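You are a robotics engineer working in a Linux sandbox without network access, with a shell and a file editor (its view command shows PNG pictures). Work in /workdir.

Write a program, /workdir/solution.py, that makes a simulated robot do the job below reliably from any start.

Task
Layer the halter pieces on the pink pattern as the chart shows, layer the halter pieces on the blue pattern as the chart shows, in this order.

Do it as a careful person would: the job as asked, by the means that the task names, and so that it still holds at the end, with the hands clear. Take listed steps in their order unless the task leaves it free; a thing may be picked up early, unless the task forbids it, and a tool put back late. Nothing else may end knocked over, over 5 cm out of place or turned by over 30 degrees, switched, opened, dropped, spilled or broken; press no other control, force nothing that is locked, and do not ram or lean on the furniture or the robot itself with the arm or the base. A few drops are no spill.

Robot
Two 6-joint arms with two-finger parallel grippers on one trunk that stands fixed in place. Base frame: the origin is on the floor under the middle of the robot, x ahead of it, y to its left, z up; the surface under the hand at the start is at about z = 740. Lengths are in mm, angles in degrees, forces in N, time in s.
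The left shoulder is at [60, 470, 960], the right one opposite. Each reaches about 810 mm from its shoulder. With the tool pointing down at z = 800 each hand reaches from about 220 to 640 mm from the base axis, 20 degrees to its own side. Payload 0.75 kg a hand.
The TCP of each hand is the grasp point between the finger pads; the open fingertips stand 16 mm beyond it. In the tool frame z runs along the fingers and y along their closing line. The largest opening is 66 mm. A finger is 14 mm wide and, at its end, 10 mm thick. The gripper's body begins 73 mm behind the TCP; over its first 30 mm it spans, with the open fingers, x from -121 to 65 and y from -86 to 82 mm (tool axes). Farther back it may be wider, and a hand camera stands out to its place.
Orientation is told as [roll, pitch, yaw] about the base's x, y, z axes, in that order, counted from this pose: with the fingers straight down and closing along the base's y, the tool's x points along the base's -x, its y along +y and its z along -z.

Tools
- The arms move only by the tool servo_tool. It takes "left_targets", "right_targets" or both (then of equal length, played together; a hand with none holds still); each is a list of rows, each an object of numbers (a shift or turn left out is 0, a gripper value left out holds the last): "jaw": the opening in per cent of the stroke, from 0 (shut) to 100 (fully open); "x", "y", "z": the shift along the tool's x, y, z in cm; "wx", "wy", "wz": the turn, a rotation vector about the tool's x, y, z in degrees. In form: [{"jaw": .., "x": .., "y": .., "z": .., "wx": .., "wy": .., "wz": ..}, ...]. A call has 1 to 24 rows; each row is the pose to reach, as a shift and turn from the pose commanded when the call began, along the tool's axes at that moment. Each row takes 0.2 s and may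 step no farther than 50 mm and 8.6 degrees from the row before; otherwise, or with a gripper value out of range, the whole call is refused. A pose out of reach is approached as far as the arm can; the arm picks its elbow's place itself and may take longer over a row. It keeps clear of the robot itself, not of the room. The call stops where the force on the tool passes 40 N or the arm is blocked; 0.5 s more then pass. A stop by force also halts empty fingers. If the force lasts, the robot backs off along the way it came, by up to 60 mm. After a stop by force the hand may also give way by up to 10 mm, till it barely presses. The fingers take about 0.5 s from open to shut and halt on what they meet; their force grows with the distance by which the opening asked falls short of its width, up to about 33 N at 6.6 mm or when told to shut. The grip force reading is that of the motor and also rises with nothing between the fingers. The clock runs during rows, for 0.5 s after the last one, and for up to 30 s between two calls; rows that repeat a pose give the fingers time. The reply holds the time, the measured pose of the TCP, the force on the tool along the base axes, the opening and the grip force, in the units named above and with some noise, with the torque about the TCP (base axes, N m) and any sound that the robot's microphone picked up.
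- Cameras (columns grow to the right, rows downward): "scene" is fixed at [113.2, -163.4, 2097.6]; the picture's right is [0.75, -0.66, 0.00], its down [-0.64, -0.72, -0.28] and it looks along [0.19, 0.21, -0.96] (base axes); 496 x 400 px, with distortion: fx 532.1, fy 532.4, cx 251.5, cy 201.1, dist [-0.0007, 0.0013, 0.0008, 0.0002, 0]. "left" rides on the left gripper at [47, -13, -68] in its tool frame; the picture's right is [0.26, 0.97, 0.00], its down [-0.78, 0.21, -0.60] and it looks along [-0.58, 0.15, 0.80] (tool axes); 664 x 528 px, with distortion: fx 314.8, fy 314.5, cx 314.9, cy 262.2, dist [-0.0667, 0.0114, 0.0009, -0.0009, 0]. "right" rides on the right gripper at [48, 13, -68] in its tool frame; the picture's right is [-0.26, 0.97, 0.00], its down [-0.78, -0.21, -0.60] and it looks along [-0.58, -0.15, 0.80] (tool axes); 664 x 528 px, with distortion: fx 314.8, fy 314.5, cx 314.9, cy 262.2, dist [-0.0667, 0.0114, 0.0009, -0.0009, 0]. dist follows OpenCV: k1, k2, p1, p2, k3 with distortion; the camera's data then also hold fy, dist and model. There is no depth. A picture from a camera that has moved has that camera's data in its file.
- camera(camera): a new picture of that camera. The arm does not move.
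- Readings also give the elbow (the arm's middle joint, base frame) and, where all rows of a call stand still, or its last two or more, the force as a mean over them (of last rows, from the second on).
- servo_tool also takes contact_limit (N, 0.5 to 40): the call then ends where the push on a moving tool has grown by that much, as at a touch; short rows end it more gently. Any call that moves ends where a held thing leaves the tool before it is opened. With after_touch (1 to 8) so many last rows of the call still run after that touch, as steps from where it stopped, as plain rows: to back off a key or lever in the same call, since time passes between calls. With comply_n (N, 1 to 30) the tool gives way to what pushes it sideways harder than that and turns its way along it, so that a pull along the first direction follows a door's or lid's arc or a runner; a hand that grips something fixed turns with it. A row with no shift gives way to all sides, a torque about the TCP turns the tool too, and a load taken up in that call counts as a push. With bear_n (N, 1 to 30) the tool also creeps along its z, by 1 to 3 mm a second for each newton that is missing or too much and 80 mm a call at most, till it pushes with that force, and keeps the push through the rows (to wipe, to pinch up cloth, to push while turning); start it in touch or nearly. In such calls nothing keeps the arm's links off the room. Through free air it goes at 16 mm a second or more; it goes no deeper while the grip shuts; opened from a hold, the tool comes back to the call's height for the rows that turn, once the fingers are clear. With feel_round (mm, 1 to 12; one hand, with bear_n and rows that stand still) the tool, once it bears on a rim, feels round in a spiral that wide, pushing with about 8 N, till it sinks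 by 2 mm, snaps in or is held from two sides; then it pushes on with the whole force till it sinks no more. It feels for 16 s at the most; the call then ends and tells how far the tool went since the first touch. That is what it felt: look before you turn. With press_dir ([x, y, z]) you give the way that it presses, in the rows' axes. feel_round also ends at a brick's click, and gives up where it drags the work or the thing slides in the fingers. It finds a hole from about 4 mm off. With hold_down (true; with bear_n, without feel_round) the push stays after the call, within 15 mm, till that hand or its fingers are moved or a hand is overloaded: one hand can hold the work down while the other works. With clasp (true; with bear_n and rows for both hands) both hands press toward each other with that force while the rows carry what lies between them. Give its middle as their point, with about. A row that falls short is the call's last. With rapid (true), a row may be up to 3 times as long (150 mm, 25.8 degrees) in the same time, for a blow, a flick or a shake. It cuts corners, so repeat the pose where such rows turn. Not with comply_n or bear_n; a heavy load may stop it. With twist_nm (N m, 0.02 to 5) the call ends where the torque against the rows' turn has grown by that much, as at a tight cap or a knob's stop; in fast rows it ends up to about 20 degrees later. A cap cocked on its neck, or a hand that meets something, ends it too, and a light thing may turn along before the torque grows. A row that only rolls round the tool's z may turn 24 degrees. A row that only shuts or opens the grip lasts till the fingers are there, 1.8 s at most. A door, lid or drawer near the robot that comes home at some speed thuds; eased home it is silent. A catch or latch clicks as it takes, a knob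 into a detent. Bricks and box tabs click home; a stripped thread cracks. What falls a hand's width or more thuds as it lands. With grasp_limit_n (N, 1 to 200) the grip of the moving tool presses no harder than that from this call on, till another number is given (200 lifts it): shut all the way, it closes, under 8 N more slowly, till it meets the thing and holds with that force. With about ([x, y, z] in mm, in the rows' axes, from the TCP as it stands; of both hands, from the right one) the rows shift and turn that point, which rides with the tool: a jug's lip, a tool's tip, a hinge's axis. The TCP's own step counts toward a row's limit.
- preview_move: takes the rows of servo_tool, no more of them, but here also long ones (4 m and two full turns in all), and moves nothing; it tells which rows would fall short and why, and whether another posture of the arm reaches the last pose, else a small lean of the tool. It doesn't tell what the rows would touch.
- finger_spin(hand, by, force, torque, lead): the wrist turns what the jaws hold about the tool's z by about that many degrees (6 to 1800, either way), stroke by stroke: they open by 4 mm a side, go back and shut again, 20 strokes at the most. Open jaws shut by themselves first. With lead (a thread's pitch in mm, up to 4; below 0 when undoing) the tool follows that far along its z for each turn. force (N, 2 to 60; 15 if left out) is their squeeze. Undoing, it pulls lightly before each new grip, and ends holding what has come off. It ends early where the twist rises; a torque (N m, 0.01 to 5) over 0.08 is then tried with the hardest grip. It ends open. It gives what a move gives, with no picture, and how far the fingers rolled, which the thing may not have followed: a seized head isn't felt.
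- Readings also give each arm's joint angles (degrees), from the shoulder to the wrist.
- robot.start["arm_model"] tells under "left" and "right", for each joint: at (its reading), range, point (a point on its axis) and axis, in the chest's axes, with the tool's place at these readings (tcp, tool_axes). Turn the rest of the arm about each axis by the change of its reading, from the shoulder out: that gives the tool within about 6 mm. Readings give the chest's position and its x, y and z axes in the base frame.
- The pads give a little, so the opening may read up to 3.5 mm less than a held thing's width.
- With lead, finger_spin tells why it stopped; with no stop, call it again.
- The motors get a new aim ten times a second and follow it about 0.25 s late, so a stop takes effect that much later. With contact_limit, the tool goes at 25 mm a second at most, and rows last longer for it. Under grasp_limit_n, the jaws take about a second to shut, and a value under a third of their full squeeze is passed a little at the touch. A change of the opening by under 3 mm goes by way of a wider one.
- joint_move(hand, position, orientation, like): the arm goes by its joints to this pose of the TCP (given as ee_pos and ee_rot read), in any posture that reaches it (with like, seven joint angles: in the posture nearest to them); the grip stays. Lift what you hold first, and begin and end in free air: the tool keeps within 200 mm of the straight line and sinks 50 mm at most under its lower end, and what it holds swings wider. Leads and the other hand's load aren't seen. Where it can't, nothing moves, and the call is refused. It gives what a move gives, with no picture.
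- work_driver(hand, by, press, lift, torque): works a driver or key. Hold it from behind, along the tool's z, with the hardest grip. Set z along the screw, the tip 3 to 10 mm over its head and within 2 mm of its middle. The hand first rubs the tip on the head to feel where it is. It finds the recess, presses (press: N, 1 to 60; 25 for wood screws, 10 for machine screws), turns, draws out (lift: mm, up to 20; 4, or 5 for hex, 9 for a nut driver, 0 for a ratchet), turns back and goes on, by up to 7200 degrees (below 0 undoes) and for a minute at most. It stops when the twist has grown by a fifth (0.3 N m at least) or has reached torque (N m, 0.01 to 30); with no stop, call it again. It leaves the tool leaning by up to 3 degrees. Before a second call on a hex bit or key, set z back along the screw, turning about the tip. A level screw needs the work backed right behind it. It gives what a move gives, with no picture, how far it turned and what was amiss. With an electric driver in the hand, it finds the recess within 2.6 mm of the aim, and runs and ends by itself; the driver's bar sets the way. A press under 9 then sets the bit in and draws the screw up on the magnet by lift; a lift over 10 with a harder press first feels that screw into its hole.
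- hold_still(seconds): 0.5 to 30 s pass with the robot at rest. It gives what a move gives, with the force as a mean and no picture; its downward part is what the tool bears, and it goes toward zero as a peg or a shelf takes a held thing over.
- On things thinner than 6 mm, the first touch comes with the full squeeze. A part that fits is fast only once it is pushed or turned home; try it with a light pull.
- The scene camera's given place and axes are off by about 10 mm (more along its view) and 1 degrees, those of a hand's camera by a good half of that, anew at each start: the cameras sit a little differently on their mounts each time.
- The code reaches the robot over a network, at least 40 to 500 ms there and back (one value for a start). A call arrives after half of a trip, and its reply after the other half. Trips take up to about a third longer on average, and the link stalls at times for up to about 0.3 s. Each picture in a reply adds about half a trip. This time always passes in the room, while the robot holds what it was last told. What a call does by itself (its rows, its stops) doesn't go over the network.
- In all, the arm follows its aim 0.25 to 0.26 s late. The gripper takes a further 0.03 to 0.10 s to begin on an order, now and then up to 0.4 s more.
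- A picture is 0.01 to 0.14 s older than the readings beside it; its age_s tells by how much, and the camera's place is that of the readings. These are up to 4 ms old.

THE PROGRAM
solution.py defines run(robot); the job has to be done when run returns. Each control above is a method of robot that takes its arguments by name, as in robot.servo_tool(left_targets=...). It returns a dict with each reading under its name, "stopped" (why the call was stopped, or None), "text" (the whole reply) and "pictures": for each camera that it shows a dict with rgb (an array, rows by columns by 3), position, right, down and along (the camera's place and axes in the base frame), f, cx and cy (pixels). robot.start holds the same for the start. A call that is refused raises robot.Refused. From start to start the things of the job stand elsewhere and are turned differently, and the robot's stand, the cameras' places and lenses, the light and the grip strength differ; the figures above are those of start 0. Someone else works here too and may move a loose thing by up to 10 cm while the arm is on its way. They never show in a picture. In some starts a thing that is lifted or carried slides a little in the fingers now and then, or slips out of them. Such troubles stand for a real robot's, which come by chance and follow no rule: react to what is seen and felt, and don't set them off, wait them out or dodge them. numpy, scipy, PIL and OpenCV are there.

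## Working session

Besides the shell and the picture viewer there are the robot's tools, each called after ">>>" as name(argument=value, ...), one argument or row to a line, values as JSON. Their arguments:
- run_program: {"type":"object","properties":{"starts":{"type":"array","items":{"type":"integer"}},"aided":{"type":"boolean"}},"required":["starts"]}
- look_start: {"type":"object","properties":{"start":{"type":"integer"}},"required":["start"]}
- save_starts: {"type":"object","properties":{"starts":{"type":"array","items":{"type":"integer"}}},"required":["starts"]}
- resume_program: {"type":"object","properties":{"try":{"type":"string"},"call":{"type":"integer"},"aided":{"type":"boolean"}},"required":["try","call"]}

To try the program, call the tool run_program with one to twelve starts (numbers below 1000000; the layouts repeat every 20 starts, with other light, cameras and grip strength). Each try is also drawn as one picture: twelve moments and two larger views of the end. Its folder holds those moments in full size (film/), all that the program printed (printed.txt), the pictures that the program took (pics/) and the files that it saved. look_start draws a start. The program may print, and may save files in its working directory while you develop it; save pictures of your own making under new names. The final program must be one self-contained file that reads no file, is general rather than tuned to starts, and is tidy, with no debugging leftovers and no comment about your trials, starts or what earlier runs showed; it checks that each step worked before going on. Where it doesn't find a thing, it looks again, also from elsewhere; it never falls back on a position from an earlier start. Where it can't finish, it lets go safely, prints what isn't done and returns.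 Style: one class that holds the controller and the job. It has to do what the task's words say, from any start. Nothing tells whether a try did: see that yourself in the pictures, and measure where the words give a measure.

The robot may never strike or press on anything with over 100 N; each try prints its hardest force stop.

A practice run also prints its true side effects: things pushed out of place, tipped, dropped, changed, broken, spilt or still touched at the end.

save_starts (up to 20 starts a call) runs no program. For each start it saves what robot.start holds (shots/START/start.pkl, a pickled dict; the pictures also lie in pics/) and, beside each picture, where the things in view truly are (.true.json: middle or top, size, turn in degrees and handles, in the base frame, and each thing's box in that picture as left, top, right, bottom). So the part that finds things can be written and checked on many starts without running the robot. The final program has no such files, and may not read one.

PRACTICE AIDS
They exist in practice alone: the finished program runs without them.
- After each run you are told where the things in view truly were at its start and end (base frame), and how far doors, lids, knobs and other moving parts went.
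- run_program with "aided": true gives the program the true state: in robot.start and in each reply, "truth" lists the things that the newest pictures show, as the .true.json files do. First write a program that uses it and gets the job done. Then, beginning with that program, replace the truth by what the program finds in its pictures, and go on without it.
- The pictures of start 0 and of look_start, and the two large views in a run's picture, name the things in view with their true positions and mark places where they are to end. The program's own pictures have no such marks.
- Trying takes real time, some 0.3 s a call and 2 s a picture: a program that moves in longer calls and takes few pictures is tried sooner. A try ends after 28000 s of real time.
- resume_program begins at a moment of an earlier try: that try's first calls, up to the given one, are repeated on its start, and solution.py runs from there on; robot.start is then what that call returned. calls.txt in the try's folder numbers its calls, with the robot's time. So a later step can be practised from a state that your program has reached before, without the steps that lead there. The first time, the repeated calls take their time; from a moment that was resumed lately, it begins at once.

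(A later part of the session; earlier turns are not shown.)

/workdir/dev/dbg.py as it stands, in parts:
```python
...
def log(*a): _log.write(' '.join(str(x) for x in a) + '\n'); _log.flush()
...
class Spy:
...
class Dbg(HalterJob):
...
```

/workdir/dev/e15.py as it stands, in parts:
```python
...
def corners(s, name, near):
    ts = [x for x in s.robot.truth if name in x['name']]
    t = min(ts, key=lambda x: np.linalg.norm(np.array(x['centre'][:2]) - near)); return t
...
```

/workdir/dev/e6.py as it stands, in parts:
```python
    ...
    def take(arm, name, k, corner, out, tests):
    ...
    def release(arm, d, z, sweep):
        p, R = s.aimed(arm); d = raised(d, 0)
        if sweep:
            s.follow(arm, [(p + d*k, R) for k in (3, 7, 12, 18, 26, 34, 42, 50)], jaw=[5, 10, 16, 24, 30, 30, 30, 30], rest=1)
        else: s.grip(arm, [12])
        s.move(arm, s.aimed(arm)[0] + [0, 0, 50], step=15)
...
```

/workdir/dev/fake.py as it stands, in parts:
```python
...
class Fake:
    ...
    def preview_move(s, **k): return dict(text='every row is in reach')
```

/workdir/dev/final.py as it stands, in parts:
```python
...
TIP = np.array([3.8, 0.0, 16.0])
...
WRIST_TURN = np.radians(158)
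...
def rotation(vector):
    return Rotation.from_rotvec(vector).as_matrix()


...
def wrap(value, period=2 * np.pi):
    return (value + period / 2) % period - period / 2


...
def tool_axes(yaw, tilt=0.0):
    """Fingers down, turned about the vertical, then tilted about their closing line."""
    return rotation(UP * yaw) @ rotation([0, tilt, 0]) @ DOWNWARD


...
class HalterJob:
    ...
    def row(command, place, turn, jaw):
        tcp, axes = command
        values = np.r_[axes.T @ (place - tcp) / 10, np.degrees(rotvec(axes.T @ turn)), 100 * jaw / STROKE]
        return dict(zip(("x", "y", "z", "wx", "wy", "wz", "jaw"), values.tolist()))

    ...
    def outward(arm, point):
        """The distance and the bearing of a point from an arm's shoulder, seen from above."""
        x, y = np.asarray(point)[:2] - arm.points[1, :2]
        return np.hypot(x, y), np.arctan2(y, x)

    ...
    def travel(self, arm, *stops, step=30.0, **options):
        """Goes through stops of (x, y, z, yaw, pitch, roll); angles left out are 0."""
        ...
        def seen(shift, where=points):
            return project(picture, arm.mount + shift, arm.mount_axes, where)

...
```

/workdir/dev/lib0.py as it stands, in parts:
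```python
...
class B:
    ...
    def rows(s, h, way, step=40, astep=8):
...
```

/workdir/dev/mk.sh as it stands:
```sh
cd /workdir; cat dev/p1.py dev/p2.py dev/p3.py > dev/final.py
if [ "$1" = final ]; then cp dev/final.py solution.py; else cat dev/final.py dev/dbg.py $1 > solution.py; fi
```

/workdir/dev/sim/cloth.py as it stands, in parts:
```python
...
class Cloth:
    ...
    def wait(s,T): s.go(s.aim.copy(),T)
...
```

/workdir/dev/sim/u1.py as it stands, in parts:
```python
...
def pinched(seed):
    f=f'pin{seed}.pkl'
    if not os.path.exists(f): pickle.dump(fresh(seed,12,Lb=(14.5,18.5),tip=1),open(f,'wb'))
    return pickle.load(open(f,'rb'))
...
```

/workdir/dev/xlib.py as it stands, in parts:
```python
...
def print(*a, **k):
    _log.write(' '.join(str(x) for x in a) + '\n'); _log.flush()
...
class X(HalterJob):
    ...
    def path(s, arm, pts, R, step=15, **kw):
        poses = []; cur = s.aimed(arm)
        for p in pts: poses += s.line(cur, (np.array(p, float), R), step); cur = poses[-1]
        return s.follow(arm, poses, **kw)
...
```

View /workdir/tmp/a.png

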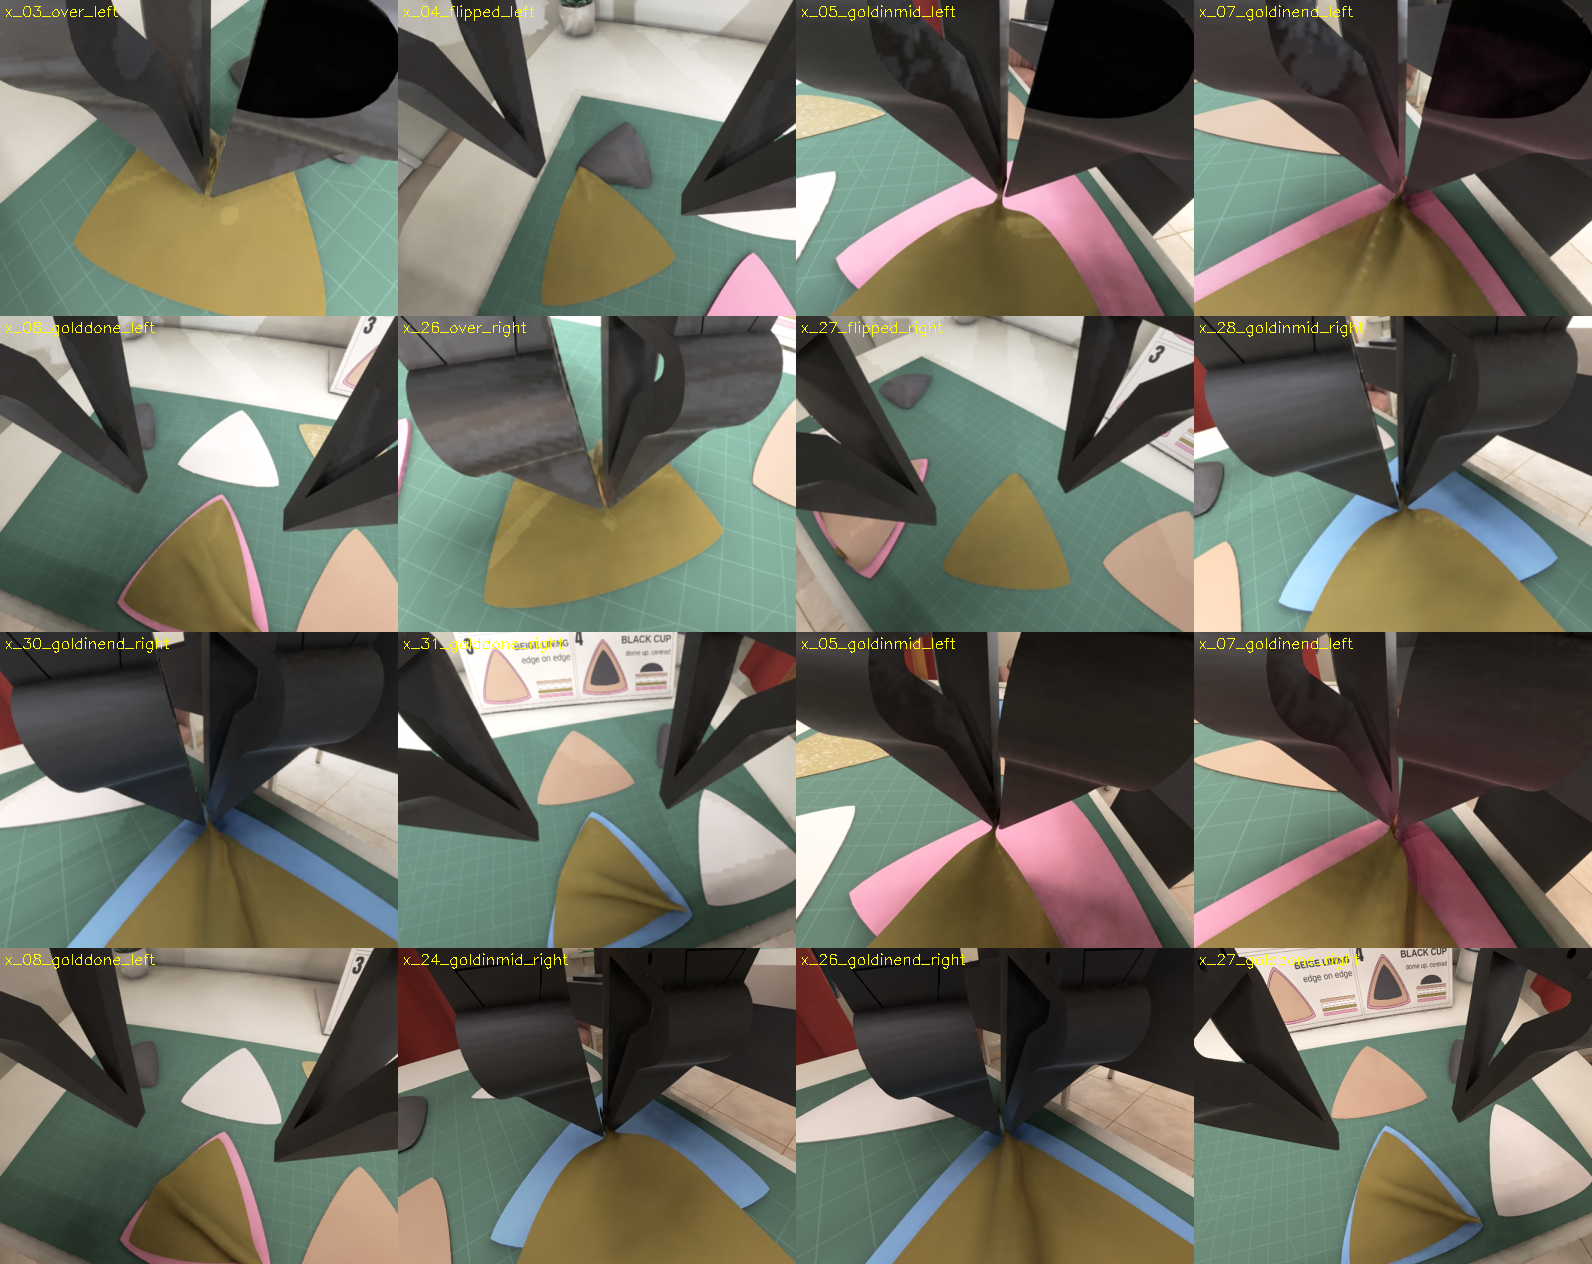

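```bash
cd /workdir/dev/sim; cat u1.py | head -30; cat > v1.py <<'E'
from u1 import *
def pose(c,sel):
    V=c.V[sel]; out=[]
    for i in range(c.B):
        X=c.x[sel,:2,i]; a=V-V.mean(0); b=X-X.mean(0); th=np.arctan2((a[:,0]*b[:,1]-a[:,1]*b[:,0]).sum(),(a*b).sum())
        R=np.array([[np.cos(th),-np.sin(th)],[np.sin(th),np.cos(th)]]); out.append([*(X.mean(0)-R@V.mean(0)),np.degrees(th)])
    return np.array(out)
back=lambda h: np.interp(h,[5,10,25,50,75],[0,1,6,22,50])
def job(a):
    H,h,t,seed=a; c=pinched(seed); c=take(c,[0,2,4,6,8,11])
    c.path([P(c.g-back(H)*0.3,18),P(c.g-back(H),H)],60); c.path([P(c.g-back(H)+90,H,tilt=t)],70)
    c.path([P(c.g+95-back(z),z,tilt=t) for z in np.linspace(H,h,4)[1:]],50); c.wait(.4); p0=pose(c,c.V[:,0]<-25)
    c.release(); c.wait(0.8); p1=pose(c,c.V[:,0]<-25); L=c.x[c.corners[3],0]-c.x[c.corners[2],0]
    return f'H{H} h{h} t{t} top {np.round(c.x[:,2].max(0))} w {np.round(c.w())} L {np.round(L)} shift {np.round(p1[:,0]-p0[:,0])} at {np.round(p1[:,0]-95)}'
if __name__=='__main__':
    with Pool(2) as p:
        for r in p.imap(job,[(H,h,t,0) for H,h in ((40,5),(60,5),(60,15),(60,25),(60,35),(60,50),(60,60)) for t in (0,-25,25)],1): print(r,flush=True)
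E
time OMP_NUM_THREADS=1 timeout 570 python v1.py
```

```text
from lib import *
def pinched(seed):
    f=f'pin{seed}.pkl'
    if not os.path.exists(f): pickle.dump(fresh(seed,12,Lb=(14.5,18.5),tip=1),open(f,'wb'))
    return pickle.load(open(f,'rb'))
def edge(c):
    a,b=c.x[c.corners[0]],c.x[c.corners[1]]; return (a+b)/2,c.twist()
def job(a):
    k,seed=a; c=pinched(seed); out=[]
    def rec(t): m,tw=edge(c); out.append(f"{t:>14s} w {' '.join(f'{w:3.0f}' for w in c.w())}  cz {m[2].mean():.0f} x {m[0].mean():.0f}±{m[0].std():.0f} y {m[1].mean():.0f}±{m[1].std():.0f} t {tw.mean():.0f}±{tw.std():.0f}")
    c.path([P(c.g,18),P(50,45)],60)
    if k=='lift':
        for x,z in ((20,75),(0,88),(-15,98),(-25,105),(-35,112),(-40,120),(-45,140)): c.path([P(x,z)],40); c.wait(0.4); rec(f'{x},{z}')
    else:
        h=k
        for x in (0,-60,-120,-180): c.path([P(x,h)],60)
        c.wait(.4); rec(f'h{h} back'); 
        for x in (-120,-60,0,60): c.path([P(x,h)],60)
        c.wait(.4); rec(f'h{h} fwd')
    return out
if __name__=='__main__':
    with Pool(2) as p:
        p.map(pinched,(0,3))
        for r in p.map(job,[(k,s) for k in ('lift',55,75,90,100) for s in (0,3)],1): print('\n'.join(r))
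H40 h5 t0 top [0. 0. 0. 0. 0. 0.] w [146. 146. 146. 146. 146. 146.] L [148. 148. 149. 149. 150. 149.] shift [-0. -0. -0. -0. -0. -0.] at [-3. -3. -4. -3. -1. -1.]
H40 h5 t-25 top [0. 0. 0. 0. 0. 0.] w [146. 146. 146. 146. 146. 146.] L [148. 147. 148. 148. 150. 148.] shift [-0. -0. -0. -0. -0. -0.] at [-12. -13. -12. -13.  -5.  -4.]
H40 h5 t25 top [0. 0. 0. 0. 0. 0.] w [146. 146. 146. 146. 146. 146.] L [150. 150. 150. 150. 149. 149.] shift [ 0.  0.  0.  0. -0.  0.] at [13. 15. 13. 15.  7. 11.]
H60 h5 t0 top [0. 0. 0. 0. 0. 0.] w [146. 146. 146. 146. 146. 146.] L [148. 147. 149. 149. 150. 149.] shift [-0. -0. -0. -0. -0. -0.] at [-3. -2. -3. -3. -1. -1.]
H60 h5 t-25 top [0. 0. 0. 0. 0. 0.] w [146. 146. 146. 146. 146. 146.] L [148. 147. 148. 148. 150. 148.] shift [-0. -0. -0. -0. -0. -0.] at [-12. -12. -12. -12.  -5.  -4.]
H60 h5 t25 top [0. 0. 0. 0. 0. 0.] w [146. 146. 146. 146. 146. 146.] L [149. 150. 150. 150. 149. 149.] shift [1. 1. 0. 0. 0. 0.] at [16. 19. 15. 17.  7. 11.]
H60 h15 t0 top [0. 0. 0. 0. 0. 0.] w [146. 146. 146. 146. 146. 146.] L [148. 147. 148. 148. 150. 149.] shift [-0. -0. -0. -0. -0. -0.] at [-3. -2. -3. -3. -1. -1.]
H60 h15 t-25 top [0. 0. 0. 0. 0. 0.] w [146. 146. 146. 146. 146. 146.] L [148. 147. 148. 148. 150. 148.] shift [-0. -0. -0. -0. -0. -0.] at [-12. -12. -12. -12.  -6.  -4.]
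H60 h15 t25 top [0. 0. 0. 0. 0. 0.] w [146. 146. 146. 146. 146. 146.] L [149. 150. 150. 149. 149. 149.] shift [1. 1. 1. 1. 0. 0.] at [16. 19. 16. 18.  7. 12.]
H60 h25 t0 top [0. 0. 0. 0. 0. 0.] w [146. 146. 146. 146. 146. 146.] L [148. 147. 148. 148. 150. 149.] shift [-0. -0. -0. -0. -0. -0.] at [-2. -1. -2. -2. -1. -0.]
H60 h25 t-25 top [0. 0. 0. 0. 0. 0.] w [146. 146. 146. 146. 146. 146.] L [148. 147. 148. 148. 150. 148.] shift [-0.  0. -0. -0. -0. -0.] at [-12. -11. -12. -12.  -6.  -4.]
H60 h25 t25 top [0. 0. 0. 0. 0. 0.] w [146. 146. 146. 146. 146. 146.] L [149. 150. 150. 149. 148. 149.] shift [1. 1. 1. 1. 0. 0.] at [17. 20. 17. 19.  8. 12.]
H60 h35 t0 top [0. 0. 0. 0. 0. 0.] w [146. 146. 146. 146. 146. 146.] L [148. 147. 148. 149. 149. 149.] shift [ 0. -0. -1. -0.  0. -0.] at [-2. -1. -3. -2. -1. -1.]
H60 h35 t-25 top [0. 0. 0. 0. 0. 0.] w [146. 146. 146. 146. 146. 146.] L [147. 146. 147. 147. 150. 148.] shift [-0.  0.  0.  0. -0. -0.] at [-13. -12. -13. -13.  -8.  -6.]
H60 h35 t25 top [0. 0. 0. 0. 0. 0.] w [146. 146. 146. 146. 146. 146.] L [149. 150. 149. 150. 148. 149.] shift [0. 1. 2. 1. 0. 0.] at [17. 21. 18. 20.  8. 12.]
H60 h50 t0 top [0. 0. 0. 0. 0. 0.] w [146. 146. 146. 146. 146. 146.] L [149. 147. 148. 148. 149. 149.] shift [0. 0. 1. 0. 0. 0.] at [-1. -1. -1. -2. -1. -0.]
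H60 h50 t-25 top [0. 0. 0. 0. 0. 0.] w [146. 146. 146. 146. 146. 146.] L [147. 145. 146. 146. 149. 147.] shift [-0. -1. -1. -1. -0. -0.] at [-14. -14. -15. -15.  -9.  -9.]
H60 h50 t25 top [0. 0. 0. 0. 0. 0.] w [146. 146. 146. 146. 146. 146.] L [149. 150. 149. 149. 148. 148.] shift [ 1.  0. -0.  1.  1.  2.] at [18. 20. 17. 20.  9. 15.]
H60 h60 t0 top [0. 0. 0. 0. 0. 0.] w [146. 146. 146. 146. 146. 146.] L [148. 147. 148. 148. 149. 150.] shift [1. 1. 1. 0. 0. 0.] at [-5. -3. -4. -5. -5. -4.]
H60 h60 t-25 top [0. 0. 0. 0. 0. 0.] w [146. 146. 146. 146. 146. 146.] L [146. 145. 146. 146. 150. 146.] shift [-0. -0.  0. -0. -1. -1.] at [-18. -18. -18. -19. -13. -15.]
H60 h60 t25 top [15. 13.  0.  0.  0.  0.] w [146. 146. 146. 146. 146. 146.] L [113. 113. 149. 149. 148. 148.] shift [ 1.  1.  2.  1. -0.  3.] at [16. 20. 16. 18.  5. 13.]
real	1m5.690s
user	2m3.031s
sys	0m0.228s
```

```bash
cd /workdir; cat > dev/e18.py <<'E'


def run(robot):
    import re
    s = Dbg(Spy(robot)); arm = s.arms['left']; seen = set()
    for jaw in (48, 0):
      for y in (470, 400, 330, 250, 100, -100):
        s.travel(arm, [330, y, 900], jaw=jaw)
        for z, lean in ((749, 0), (749, 15), (780, 0), (780, 15), (809, 0)):
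            if (jaw == 0) == (z == 749): continue
            out = []
            for yaw in (-150, -122, -90, -58, -30, 0, 30, 58, 90, 122):
                xs = np.arange(300, 150, -7); rows = []; q = arm.aim
                b = s.outward(arm, [230, y])[1]
                if abs(wrap(np.radians(yaw) - b)) > WRIST_TURN: out.append('  - '); continue
                yw = b + wrap(np.radians(yaw) - b)
                for x, zz, f in [(320, 880, 0.5), (310, 860, 1)] + [(x, z, 1) for x in xs]:
                    p = np.array([x, y, zz], float); R = rotation([0, np.radians(lean), 0]) @ tool_axes(yw * f)
                    rows.append(s.row(arm.command, p - R @ TIP, R, jaw))
                t = robot.preview_move(left_targets=rows)['text']
                key = re.sub(r'[-\d.]+', '', t)[:160]
                if key not in seen and len(seen) < 12: seen.add(key); log('TEXT', t[:420])
                m = re.search(r'[Rr]ows? (\d+)', t) if 'fall short' in t else None
                out.append(f"{xs[max(int(m.group(1)) - 4, 0)]:4d}" if m else ' ok ')
            log(f'jaw {jaw} y {y} z {z} lean {lean}:', ' '.join(out))
E
sh dev/mk.sh dev/e18.py
```

```text
(no output)
```

>>> run_program(
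  starts=[16],
  aided=true,
)

```text
start 16: the program ran to its end; ended at 138 s after 287 calls; force stops 0; side effects: none; picture: runs/023_start16/film.png
truly, at the start (base frame, mm): gold piece middle [280.0, 366.0, 750.0]; gold piece middle [455.0, 20.0, 750.0]; mesh piece middle [421.0, 193.0, 750.0]; mesh piece middle [244.0, -326.0, 750.0]; lining piece middle [245.0, 20.0, 750.0]; lining piece middle [421.0, -153.0, 750.0]; triangle cup middle [426.0, 366.0, 763.0]; triangle cup middle [426.0, -326.0, 763.0]; pink pattern middle [262.0, 193.0, 751.0], turned -90.0 degrees; blue pattern middle [262.0, -153.0, 751.0], turned -90.0 degrees; green work board middle [350.0, 20.0, 744.0], turned -90.0 degrees; black thumb nut middle [665.0, -180.0, 1175.0], turned -90.0 degrees; black thumb nut middle [665.0, -240.0, 1175.0], turned -90.0 degrees; winder bed middle [710.0, 20.0, 1200.0], turned -90.0 degrees; long green board middle [730.0, 20.0, 1174.0], turned -90.0 degrees; stop latch middle [725.0, -304.0, 1173.0], turned -90.0 degrees
truly, at the end (base frame, mm): gold piece middle [280.0, 366.0, 750.0]; gold piece middle [455.0, 20.0, 750.0]; mesh piece middle [421.0, 193.0, 750.0]; mesh piece middle [244.0, -326.0, 750.0]; lining piece middle [245.0, 20.0, 750.0]; lining piece middle [421.0, -153.0, 750.0]; triangle cup middle [426.0, 366.0, 763.0]; triangle cup middle [426.0, -326.0, 763.0]; pink pattern middle [262.0, 193.0, 751.0], turned -90.0 degrees; blue pattern middle [262.0, -153.0, 751.0], turned -90.0 degrees; green work board middle [350.0, 20.0, 744.0], turned -90.0 degrees; black thumb nut middle [665.0, -180.0, 1175.0], turned -90.0 degrees; black thumb nut middle [665.0, -240.0, 1175.0], turned -90.0 degrees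; chart middle [721.0, -176.0, 873.0], turned -91.0 degrees; winder bed middle [710.0, 20.0, 1200.0], turned -90.0 degrees; stop latch middle [725.0, -304.0, 1173.0], turned -90.0 degrees
```

```bash
cd /workdir; cat runs/023_start16/log.txt
```

```text
TEXT left hand would fall short: row 8, 9, 10, 11, 12, 13, 14, 15, 16, 17, 18, 19, 20, 21, 22, 23, 24 (row 8: the arm would meet the robot's body; short by 8.0 mm and 0.0 degrees; no clear posture reaches the last pose from here)
TEXT left hand would fall short: row 11, 12, 13, 14, 15, 16, 17, 18, 19, 20, 21, 22, 23, 24 (row 11: the arm would meet the robot's body; short by 6.0 mm and 0.0 degrees; no clear posture reaches the last pose from here)
TEXT left hand would fall short: row 12, 13, 14, 15, 16, 17, 18, 19, 20, 21, 22, 23, 24 (row 12: the arm would meet the robot's body; short by 6.0 mm and 0.0 degrees; no clear posture reaches the last pose from here)
TEXT left hand would fall short: row 14, 15, 16, 17, 18, 19, 20, 21, 22, 23, 24 (row 14: the arm would meet the robot's body; short by 4.0 mm and 0.0 degrees; no clear posture reaches the last pose from here)
jaw 48 y 470 z 749 lean 0:  272  251  251  244  230  230  230  251  251  244
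TEXT left hand would fall short: row 15, 16, 17, 18, 19, 20, 21, 22, 23, 24 (row 15: the arm would meet the robot's body; short by 5.0 mm and 0.0 degrees; no clear posture reaches the last pose from here)
TEXT left hand would fall short: row 16, 17, 18, 19, 20, 21, 22, 23, 24 (row 16: the arm would meet the robot's body; short by 10.0 mm and 0.0 degrees; no clear posture reaches the last pose from here)
TEXT left hand would fall short: row 18, 19, 20, 21, 22, 23, 24 (row 18: the arm would meet the robot's body; short by 8.0 mm and 0.0 degrees; no clear posture reaches the last pose from here)
jaw 48 y 470 z 749 lean 15:  230  223  216  216  202  202  202  223  223  223
jaw 48 y 400 z 749 lean 0:  230  244  244  230  223  202  230  244  251  244
TEXT left hand would fall short: row 17, 18, 19, 20, 21, 22, 23, 24 (row 17: the arm would meet the robot's body; short by 6.0 mm and 0.0 degrees; no clear posture reaches the last pose from here)
TEXT left hand would fall short: row 21, 22, 23, 24 (row 21: the arm would meet the robot's body; short by 6.0 mm and 0.0 degrees; no clear posture reaches the last pose from here)
jaw 48 y 400 z 749 lean 15:  209  216  216  209  202  181  202  216  216  216
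TEXT left hand would fall short: row 13, 14, 15, 16, 17, 18, 19, 20, 21, 22, 23, 24 (row 13: the arm would meet the robot's body; short by 9.0 mm and 0.0 degrees; no clear posture reaches the last pose from here)
TEXT left hand would fall short: row 19, 20, 21, 22, 23, 24 (row 19: the arm would meet the robot's body; short by 10.0 mm and 0.0 degrees; no clear posture reaches the last pose from here)
jaw 48 y 330 z 749 lean 0:  230  237  244  230  223  195  223  244  251   - 
jaw 48 y 330 z 749 lean 15:  209  216  209  209  202  181  202  209  209   - 
jaw 48 y 250 z 749 lean 0:  230  237  237  230  223  195  223  237  244   - 
jaw 48 y 250 z 749 lean 15:  209  216  209  209  202  181  202  209  209   - 
jaw 48 y 100 z 749 lean 0:  230  237  223  230  223  195  223  237  237   - 
jaw 48 y 100 z 749 lean 15:  209  216  209  209  202  181  202  209  209   - 
TEXT left hand would fall short: row 1, 2, 3, 4, 5, 6, 7, 8, 9, 10, 11, 12, 13, 14, 15, 16, 17, 18, 19, 20, 21, 22, 23, 24 (row 1: the arm would meet the other arm; short by 18.0 mm and 74.0 degrees; no clear posture reaches the last pose from here)
jaw 48 y -100 z 749 lean 0:  300  300  300  300  300  300  300  300   -    - 
jaw 48 y -100 z 749 lean 15:  300  300  300  300  300  300  300  300   -    - 
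jaw 0 y 470 z 780 lean 0:  202  195  188  188  181  174  174  181  188  188
jaw 0 y 470 z 780 lean 15:  181  188  181  181  181  174  174  181  181  181
jaw 0 y 470 z 809 lean 0:  195  181  174  174  174  167  167  174  174  174
jaw 0 y 400 z 780 lean 0:  188  195  188  188  181  174  181  188  188  195
jaw 0 y 400 z 780 lean 15:  181  181  181  181  181  174  181  181  181  181
jaw 0 y 400 z 809 lean 0:  181  181  174  174  174  167  174  174  174  181
jaw 0 y 330 z 780 lean 0:  ok   ok   ok   ok   ok   ok   ok   ok   160   - 
jaw 0 y 330 z 780 lean 15:  ok   ok   ok   ok   ok   ok   ok   ok   ok    - 
jaw 0 y 330 z 809 lean 0:  ok   ok   ok   ok   ok   ok   ok   ok   ok    - 
jaw 0 y 250 z 780 lean 0:  188  188  188  181  188  181  ok   174  174   - 
jaw 0 y 250 z 780 lean 15:  181  181  181  181  181  181  174  181  174   - 
jaw 0 y 250 z 809 lean 0:  ok   ok   ok   ok   ok   ok   ok   ok   ok    - 
jaw 0 y 100 z 780 lean 0:  195  195  188  188  188  181  188  188  188   - 
jaw 0 y 100 z 780 lean 15:  195  195  188  188  188  181  188  188  188   - 
jaw 0 y 100 z 809 lean 0:  ok   ok   ok   ok   ok   ok   ok   ok   ok    - 
jaw 0 y -100 z 780 lean 0:  300  300  300  300  300  300  300  300   -    - 
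jaw 0 y -100 z 780 lean 15:  300  300  300  300  300  300  300  300   -    - 
jaw 0 y -100 z 809 lean 0:  300  300  300  300  300  300  300  300   -    - 
```

```bash
cd /workdir; cat tmp/lane.py; cat dev/fake.py; cat tmp/t.py; ls runs/022_start*/p_*lane.npy; grep -n "fall short\|fell short\|short" runs/022_start16/calls.txt | head
```

```text
import sys, os, time; sys.path[:0]=['/workdir','/workdir/dev']; os.chdir('/workdir/tmp')
import final as m, fake, numpy as np, cv2
from types import SimpleNamespace as NS
PAL = np.array([[60,120,60],[0,215,255],[0,128,128],[255,255,255],[150,190,240],[40,40,40],[200,100,255],[255,150,60],[128,0,128]], np.uint8)
ims=[]
for n in (1, 0, 2, 12, 15, 16):
  for second in (0, 1):
    r = fake.Fake(n, m); j = m.HalterJob(r); plan = np.full(m.PLAN_SHAPE, 8, np.uint8)
    px = lambda P: np.rint((np.asarray(P) - m.PLAN_CORNER)/2)[..., ::-1].astype(np.int32)
    cv2.fillPoly(plan, [px(r.b + np.array([[-185, -440], [185, -440], [185, 440], [-185, 440]]))], 0)
    I = r.items
    if second:
        for k in (2, 4, 6, 8): I[k]['pose'] = I[0]['pose']
        I[2]['face'] = 'plain'
    piece = I[2 + second]
    for it in I:
        if it is not piece: cv2.fillPoly(plan, [px(m.placed(m.OUTLINE*m.SIZES[it['kind']], it['pose']))], list(m.TONES).index(it['face']))
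    j.plan = plan.astype(int); j.stacks = {c: NS(colour=c, pose=I[k]['pose'], layers=4*second*(1-k)) for k, c in enumerate(m.PATTERNS)}
    arm = j.nearest_arm(m.placed(m.APEX, piece['pose'])); t0 = time.time()
    tr = j.free_lane(arm, NS(pose=piece['pose']), j.stacks[m.PATTERNS[second]]); over = np.r_[m.placed([-165, 0], tr[-1]), tr[-1][2] + np.pi]
    ap = m.placed(m.APEX, over); a2 = j.nearest_arm(ap, m.placed(m.APEX, I[second]['pose']))
    print(n, second, arm.name, 'bend', np.degrees(tr[-1][2] - tr[0][2]).round(), tr[-1][:2].round(), 'apex', ap.round(), a2.name, round(j.outward(a2, ap)[0]), np.degrees(j.stances(a2, ap, over[2])[:1]).round(), round(time.time() - t0, 1))
    im = PAL[plan].copy()
    for p in tr[::3]: cv2.polylines(im, [px(m.placed(m.OUTLINE, p))], True, (0, 215, 255), 1)
    cv2.polylines(im, [px(m.placed(m.OUTLINE, over))], True, (0, 0, 255), 2); ims.append(im[::-1, ::-1][:, 50:600])
cv2.imwrite('a.png', np.vstack([np.hstack(ims[i:i+4]) for i in range(0, 12, 4)]))
"""A kinematic stand-in for the robot with flat synthetic pictures, to catch plain errors before a run."""
import pickle, sys, copy, numpy as np, os, json, glob, cv2
from scipy.spatial.transform import Rotation
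class Fake:
    class Refused(Exception): pass
    def __init__(s, n, mod):
        s.start = pickle.load(open(f'/workdir/shots/{n}/start.pkl', 'rb')); s.m = m = mod; s.j = mod.HalterJob(s); s.state = dict(s.start); s.t = 0; s.calls = 0; s.pics = 0
        s.truth = json.load(open(glob.glob(f'/workdir/shots/{n}/pics/*scene*.true.json')[0]))['things']; s.start.setdefault('stopped', None)
        s.cmd = {h: s.j.read_pose(h) for h in ('left', 'right')}; s.q = {h: s.j.arms[h].home for h in s.cmd}; s.jaw = {h: 100 for h in s.cmd}; s.held = {h: None for h in s.cmd}
        s.b = b = np.array([t for t in s.truth if 'board' in t['name']][0]['centre'][:2]); s.items = []
        for kind, face, off, ang in [('pink', 'pink', (-88, 173), 0), ('blue', 'blue', (-88, -173), 0), ('gold', 'glitter', (-88, 346), np.pi), ('gold', 'glitter', (88, 0), np.pi), ('mesh', 'mesh', (88, 173), 0), ('mesh', 'mesh', (-88, -346), 0),
                                     ('lining', 'lining', (-88, 0), 0), ('lining', 'lining', (88, -173), 0), ('cup', 'cup', (88, 346), 0), ('cup', 'cup', (88, -346), 0)]:
            s.items.append(dict(kind=kind, face=face, pose=np.r_[b + off, ang], up=False))
        s.dirs = {}
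    def tip(s, h): p, R = s.cmd[h]; return p + R @ s.m.TIP
    def step(s, h, before):
        m = s.m; it = s.held[h]; tip = s.tip(h)
        if it is None: return
        if it['kind'] == 'cup':
            yaw = np.arctan2(*(-s.cmd[h][1][1::-1, 0])); a = yaw + it['rel']; it['pose'] = np.r_[tip[:2] - m.turned(it['at'], a), a]; return
        if tip[2] > 880: it['up'] = True; return
        if it['up']:
            if tip[0] < 200: return
            if tip[2] < 800: it['up'] = False; it['pose'] = np.r_[tip[:2] - [it['at'][0] - 15, -4], 0.03]
            return
        if it['face'] == 'glitter':
            loc = m.within(tip[:2], it['pose'])
            if loc[0] < -110: it['face'] = 'plain'; it['pose'] = np.r_[m.placed([-160, 0], it['pose']), it['pose'][2] + np.pi]; s.held[h] = None; return
        L = it['at'][0] + 45 - np.interp(tip[2] - 752, [10, 25, 50, 60, 200], [0, 5, 21, 29, 29]); ax = m.placed(m.AXLE, it['pose']); d = tip[:2] - ax
        if np.linalg.norm(d) > L and m.within(tip[:2], it['pose'])[0] > -30:
            a = np.arctan2(d[1], d[0]); ax = tip[:2] - L*m.unit(d); it['pose'] = np.r_[ax - m.turned(m.AXLE, a), a]
    def servo_tool(s, left_targets=None, right_targets=None, **o):
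        m = s.m; s.calls += 1
        h = 'left' if left_targets else 'right'; rows = left_targets or right_targets; p0, R0 = s.cmd[h]; arm = s.j.arms[h]; assert len(rows) <= 24
        last = p0, R0
        for r in rows:
            json.dumps(r)
            p = p0 + R0 @ (10*np.array([r.get(k, 0) for k in 'xyz'])); R = R0 @ m.rotation(np.radians([r.get('w' + k, 0) for k in 'xyz'])); s.t += 0.2
            assert np.linalg.norm(p - last[0]) <= 50 and np.degrees(np.linalg.norm(m.rotvec(last[1].T @ R))) < 8.6; last = p, R
            s.q[h] = s.j.solve(arm, p, R, s.q[h], as_read=True)[0]; jaw = r.get('jaw', 0); assert 0 <= jaw <= 100.0001
            b = s.tip(h); s.cmd[h] = p, R; s.step(h, b)
            if jaw < 1 and s.jaw[h] >= 1:
                for it in s.items[:1:-1]:
                    if np.linalg.norm(m.placed(m.APEX*m.SIZES[it['kind']], it['pose']) - s.tip(h)[:2]) < 25:
                        s.held[h] = it; it['at'] = m.within(s.tip(h)[:2], it['pose']); it['rel'] = it['pose'][2] - np.arctan2(*(-R[1::-1, 0])); s.items = [x for x in s.items if x is not it] + [it]; break
            if jaw >= 1: s.held[h] = None
            s.jaw[h] = jaw
        s.t += 0.8; st = dict(s.state); low = max(0, 749 - (p + 16*R[:, 2])[2]); p = p + [0, 0, low]; s.real = {**getattr(s, 'real', {}), h: (p, R)}
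        st.update({h + '_ee_pos': p.tolist(), h + '_ee_rot': Rotation.from_matrix(R @ m.DOWNWARD).as_euler('xyz', degrees=True).tolist(), h + '_opening': max(1.5, jaw*0.66), h + '_grasp_force': 25. if jaw < 1 else 0., h + '_wrist_force': [0, 0, 4*low],
                   h + '_joint angles': np.degrees(np.insert(s.q[h], 2, 0)).tolist(), 'time_s': s.t, 'stopped': None, 'text': ''}); s.state = st; return st
    def texture(s):
        m = s.m; k = 2; tex = np.zeros((1000*k, 1600*k, 3), np.uint8); tex[:] = (150, 140, 130); px = lambda P: np.rint(((np.asarray(P) - [0, -800])*k)[..., ::-1]*8).astype(np.int32)
        mat = np.array([86., 114, 100]); cv2.fillPoly(tex, [px(s.b + np.array([[-185, -440], [185, -440], [185, 440], [-185, 440]]))], mat.tolist(), shift=3)
        for x in np.arange(-9, 10)*19.95: cv2.line(tex, tuple(px(s.b + [x, -438]).tolist()), tuple(px(s.b + [x, 438]).tolist()), (mat*1.3).tolist(), 2, cv2.LINE_AA, 3)
        for y in np.arange(-21, 22)*19.96: cv2.line(tex, tuple(px(s.b + [-183, y]).tolist()), tuple(px(s.b + [183, y]).tolist()), (mat*1.3).tolist(), 2, cv2.LINE_AA, 3)
        for it in s.items:
            if it['up']: continue
            rg, bg, g, _ = m.TONES[it['face']]; col = (mat + 5)*np.exp([rg + g, g, bg + g]) - 5
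            cv2.fillPoly(tex, [px(m.placed(m.OUTLINE*m.SIZES[it['kind']], it['pose']))], np.minimum(col, 255).tolist(), shift=3)
        return tex
    def camera(s, camera):
        m = s.m; s.pics += 1; pic = dict(s.start['pictures'][camera])
        arm = s.j.arms[camera]; p, R = getattr(s, 'real', {}).get(camera, s.cmd[camera]); A = R @ arm.mount_axes; at = p + R @ arm.mount
        if camera not in s.dirs: s.dirs[camera] = m.rays(pic, np.stack(np.meshgrid(np.arange(664), np.arange(528)), -1)).reshape(528, 664, 3)
        d = s.dirs[camera] @ A.T; hit = at + d*((749 - at[2])/np.minimum(d[..., 2:], -1e-3))
        rgb = cv2.remap(cv2.GaussianBlur(s.texture(), (0, 0), 1), ((hit[..., 1] + 800)*2).astype(np.float32), (hit[..., 0]*2).astype(np.float32), cv2.INTER_LINEAR, borderValue=(150, 140, 130))
        pic.update(position=at, right=A[:, 0], down=A[:, 1], along=A[:, 2], rgb=rgb)
        return dict(pictures={camera: pic}, truth=None)
    def preview_move(s, **k): return dict(text='every row is in reach')
import sys, os, time; sys.path[:0]=['/workdir','/workdir/dev']
d = f'/workdir/tmp/w{sys.argv[1]}'; os.system(f'rm -rf {d}; mkdir -p {d}'); os.chdir(d)
import solution as m, fake, numpy as np
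r=fake.Fake(int(sys.argv[1]),m)
m.HalterJob.find_fingertips=lambda *a:1
t0=time.time(); m.run(r); print(open('log.txt').read()); print(r.t, r.calls, r.pics, time.time()-t0)
runs/022_start0/p_005_lane.npy
runs/022_start1/p_005_lane.npy
runs/022_start12/p_005_lane.npy
runs/022_start12/p_131_lane.npy
runs/022_start12/p_165_lane.npy
runs/022_start15/p_005_lane.npy
runs/022_start15/p_045_lane.npy
runs/022_start16/p_007_lane.npy
runs/022_start2/p_005_lane.npy
runs/022_start2/p_038_lane.npy
runs/022_start2/p_040_lane.npy
runs/022_start2/p_042_lane.npy
runs/022_start2/p_044_lane.npy
runs/022_start3/p_005_lane.npy
runs/022_start3/p_048_lane.npy
runs/022_start4/p_005_lane.npy
```

```bash
cd /workdir; for s in 0 1 2 4 12 15 16; do echo "## $s"; grep -E "see (glit|plain)|lane|RESULT|TROUBLE|STOP" runs/022_start$s/log.txt | cut -c1-150 | head -24; done
```

```text
## 0
 see glitter l [364.8 467.5] 180.0 fit 0.84 1.00 t73
  lane bend 90.0 to [339.5 272.4] over [339.6 437.4]
 see plain l [353.8 437. ] 98.2 fit 0.96 1.00 t112
RESULT pink gold False [ -1.1 -10.4] 6.9 f 0.49 0.53 true [-5.  5.] top 766.0 t272
 see plain l [331.1 314.7] 120.6 fit 0.22 0.29 t272
TROUBLE <run_path>.GiveUp: the fingers got no firm hold of the gold piece
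 see plain l [331. 315.] 120.3 fit 0.22 0.29 t341
TROUBLE <run_path>.GiveUp: the fingers got no firm hold of the gold piece
 see plain l [331.1 315. ] 120.3 fit 0.22 0.29 t415
TROUBLE <run_path>.GiveUp: the fingers got no firm hold of the gold piece
 see plain l [331.1 314.9] 120.3 fit 0.22 0.29 t489
TROUBLE <run_path>.GiveUp: the fingers got no firm hold of the gold piece
## 1
 see glitter l [309.7 314.2] -180.0 fit 0.88 1.00 t78
  lane bend 90.0 to [284.6 119.1] over [284.5 284.1]
 see plain l [286.3 281.7] 90.5 fit 0.96 1.00 t117
RESULT pink gold False [ 1.  -5.7] 7.4 f 0.11 0.19 true [-44.  16.] top 767.0 t257
 see glitter l [234.2 186.7] 118.0 fit 0.17 0.27 t257
TROUBLE <run_path>.GiveUp: the gold piece lies too near the robot
 see glitter l [233.3 198.4] 108.5 fit 0.16 0.51 t317
TROUBLE <run_path>.GiveUp: the gold piece lies too near the robot
 see glitter l [234.6 184.9] 118.4 fit 0.15 0.23 t387
TROUBLE <run_path>.GiveUp: the gold piece lies too near the robot
 see glitter l [233.1 199.4] 108.0 fit 0.17 0.57 t456
TROUBLE <run_path>.GiveUp: the gold piece lies too near the robot
## 2
 see glitter l [312.4 463. ] 179.9 fit 0.92 1.00 t74
  lane bend 90.0 to [286.9 267.8] over [287.1 432.8]
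 see plain l [295.8 428.9] 93.2 fit 0.97 1.00 t112
RESULT pink gold False [1.  0.7] -1.8 f 0.43 0.43 true [ -2. -15.] top 765.0 t275
 see glitter l [309.7 283.5] 1.1 fit 0.22 0.14 t275
  lane bend 105.0 to [307.3 453.9] over [353.1 295.4]
 see glitter l [362.3 296.5] -72.4 fit 0.21 0.31 t321
  lane bend -15.0 to [355.7 236.5] over [348.3 401.3]
 see glitter l [346.1 419.6] 83.3 fit 0.20 0.13 t360
  lane bend 15.0 to [331.2 457.5] over [355.  294.3]
 see glitter l [345.2 295.3] -73.1 fit 0.24 0.31 t402
  lane bend 0.0 to [351.  276.1] over [303.1 434. ]
## 4
 see glitter l [312.1 312.7] 180.0 fit 0.93 1.00 t80
  lane bend 90.0 to [286.8 117.6] over [286.9 282.6]
 see plain l [293.9 278.8] 93.0 fit 0.98 1.00 t123
RESULT pink gold False [ 0.9 -8.5] 0.1 f 0.35 0.49 true [-1. 16.] top 772.0 t287
 see plain l [287.8 183.1] 107.7 fit 0.26 0.33 t287
  GRIPSTOP stopped in row 1 (left hand): the force on the tool passed its limit at 41 N (the readings are from after the stop); the
TROUBLE <run_path>.GiveUp: the fingers got no firm hold of the gold piece
 see plain l [287.9 183.4] 107.5 fit 0.25 0.33 t363
TROUBLE <run_path>.GiveUp: the fingers got no firm hold of the gold piece
 see plain l [287.7 183. ] 107.6 fit 0.26 0.34 t445
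TROUBLE <run_path>.GiveUp: the fingers got no firm hold of the gold piece
 see plain l [287.7 183.1] 107.8 fit 0.26 0.34 t527
TROUBLE <run_path>.GiveUp: the fingers got no firm hold of the gold piece
## 12
 see glitter l [306.3 410.8] 179.9 fit 0.91 1.00 t84
  lane bend 90.0 to [280.7 215.7] over [281.  380.7]
 see plain l [285.7 380.8] 87.6 fit 0.97 1.00 t127
RESULT pink gold False [ 1.7 -1.4] -0.0 f 0.29 0.43 true [ 3. 22.] top 767.0 t313
 see plain l [312.2 269.9] -14.1 fit 0.47 0.64 t313
RESULT pink gold False [2.8 2.2] -6.3 f 0.17 0.25 true [ 1. 10.] top 767.0 t508
 see plain l [309.7 251.8] -9.7 fit 0.25 0.37 t508
RESULT pink gold True [-2.3 -1.2] -0.2 f 0.58 0.87 true [-4. -2.] top 760.0 t697
RESULT pink mesh True [-1.2  2.2] 0.6 f 0.77 1.00 true [-2.  2.] top 763.0 t767
RESULT pink lining True [0. 2.] 1.7 f 0.69 1.00 true [0. 3.] top 763.0 t839
RESULT pink cup True [-8.1  3.5] -1.0 f 0.95 1.00 true [-4.  3.] top 786.0 t899
 see glitter l [482.8  64.5] 179.9 fit 0.91 1.00 t899
  lane bend 30.0 to [304.  -17.6] over [447.1  64.5]
 see plain l [445.1  65.9] 27.8 fit 0.98 1.00 t950
RESULT blue gold False [-0.6 -0.2] 0.3 f 0.42 0.43 true [-2. 14.] top 765.0 t1131
 see glitter r [304.3 -95.9] -4.2 fit 0.23 0.13 t1131
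  lane bend 105.0 to [321.5  54.4] over [ 352.4 -107.7]
TROUBLE <run_path>.GiveUp: the right hand cannot reach [369.   8. 809.]
 see glitter r [ 534.1 -108.4] 18.0 fit 0.05 0.37 t1226
TROUBLE <run_path>.GiveUp: the fingers got no firm hold of the gold piece
 see glitter r [ 533.9 -109.4] 16.1 fit 0.05 0.37 t1316
TROUBLE <run_path>.GiveUp: the fingers got no firm hold of the gold piece
## 15
 see glitter l [359.7 414.4] -179.9 fit 0.95 1.00 t76
  lane bend 90.0 to [334.8 219.2] over [334.5 384.2]
 see plain l [336.8 401.6] 100.3 fit 0.45 0.66 t118
RESULT pink gold True [-1.2 -3.9] 0.3 f 0.75 0.95 true [-2. -5.] top 760.0 t231
RESULT pink mesh True [-0.5  3.4] 0.5 f 0.95 1.00 true [-1.  3.] top 761.0 t296
RESULT pink lining True [-0.7  3.5] 0.7 f 0.88 0.94 true [-2.  3.] top 771.0 t361
RESULT pink cup True [-3.5  3.9] -0.0 f 0.95 1.00 true [1. 3.] top 786.0 t412
 see glitter l [536.2  68.1] 180.0 fit 0.94 1.00 t412
  lane bend 30.0 to [322.9 -34.5] over [465.8  48. ]
 see plain l [472.8  38.4] 34.1 fit 0.97 1.00 t450
RESULT blue gold True [-1.3 -1. ] -0.6 f 0.58 0.71 true [1. 0.] top 762.0 t621
RESULT blue mesh True [-2.3  4.6] 0.3 f 0.91 1.00 true [-3.  5.] top 763.0 t728
RESULT blue lining True [ 1.3 -1. ] 0.7 f 0.75 0.92 true [0. 0.] top 774.0 t796
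RESULT blue cup True [-1.5 -3. ] -0.3 f 0.95 1.00 true [ 2. -2.] top 786.0 t847
## 16
 see glitter l [259.  363.7] -180.0 fit 0.95 1.00 t87
TROUBLE <run_path>.GiveUp: the left hand cannot reach [170. 401. 686.]
 see glitter l [259.  363.7] 180.0 fit 0.95 1.00 t172
  STOP left 193 stopped in row 1 (left hand): the force on the tool passed its limit at 43 N (the readings are from after the stop); the commanded [18
  lane bend 90.0 to [233.8 168.6] over [233.8 333.6]
 see plain l [242.4 330.1] 88.8 fit 0.95 1.00 t217
TROUBLE <run_path>.GiveUp: the gold piece lies too near the robot
 see plain l [242.4 330.1] 88.8 fit 0.96 1.00 t297
TROUBLE <run_path>.GiveUp: the gold piece lies too near the robot
 see plain l [242.4 330.1] 88.8 fit 0.96 1.00 t378
TROUBLE <run_path>.GiveUp: the gold piece lies too near the robot
 see plain l [242.4 330.1] 88.8 fit 0.96 1.00 t459
TROUBLE <run_path>.GiveUp: the gold piece lies too near the robot
```

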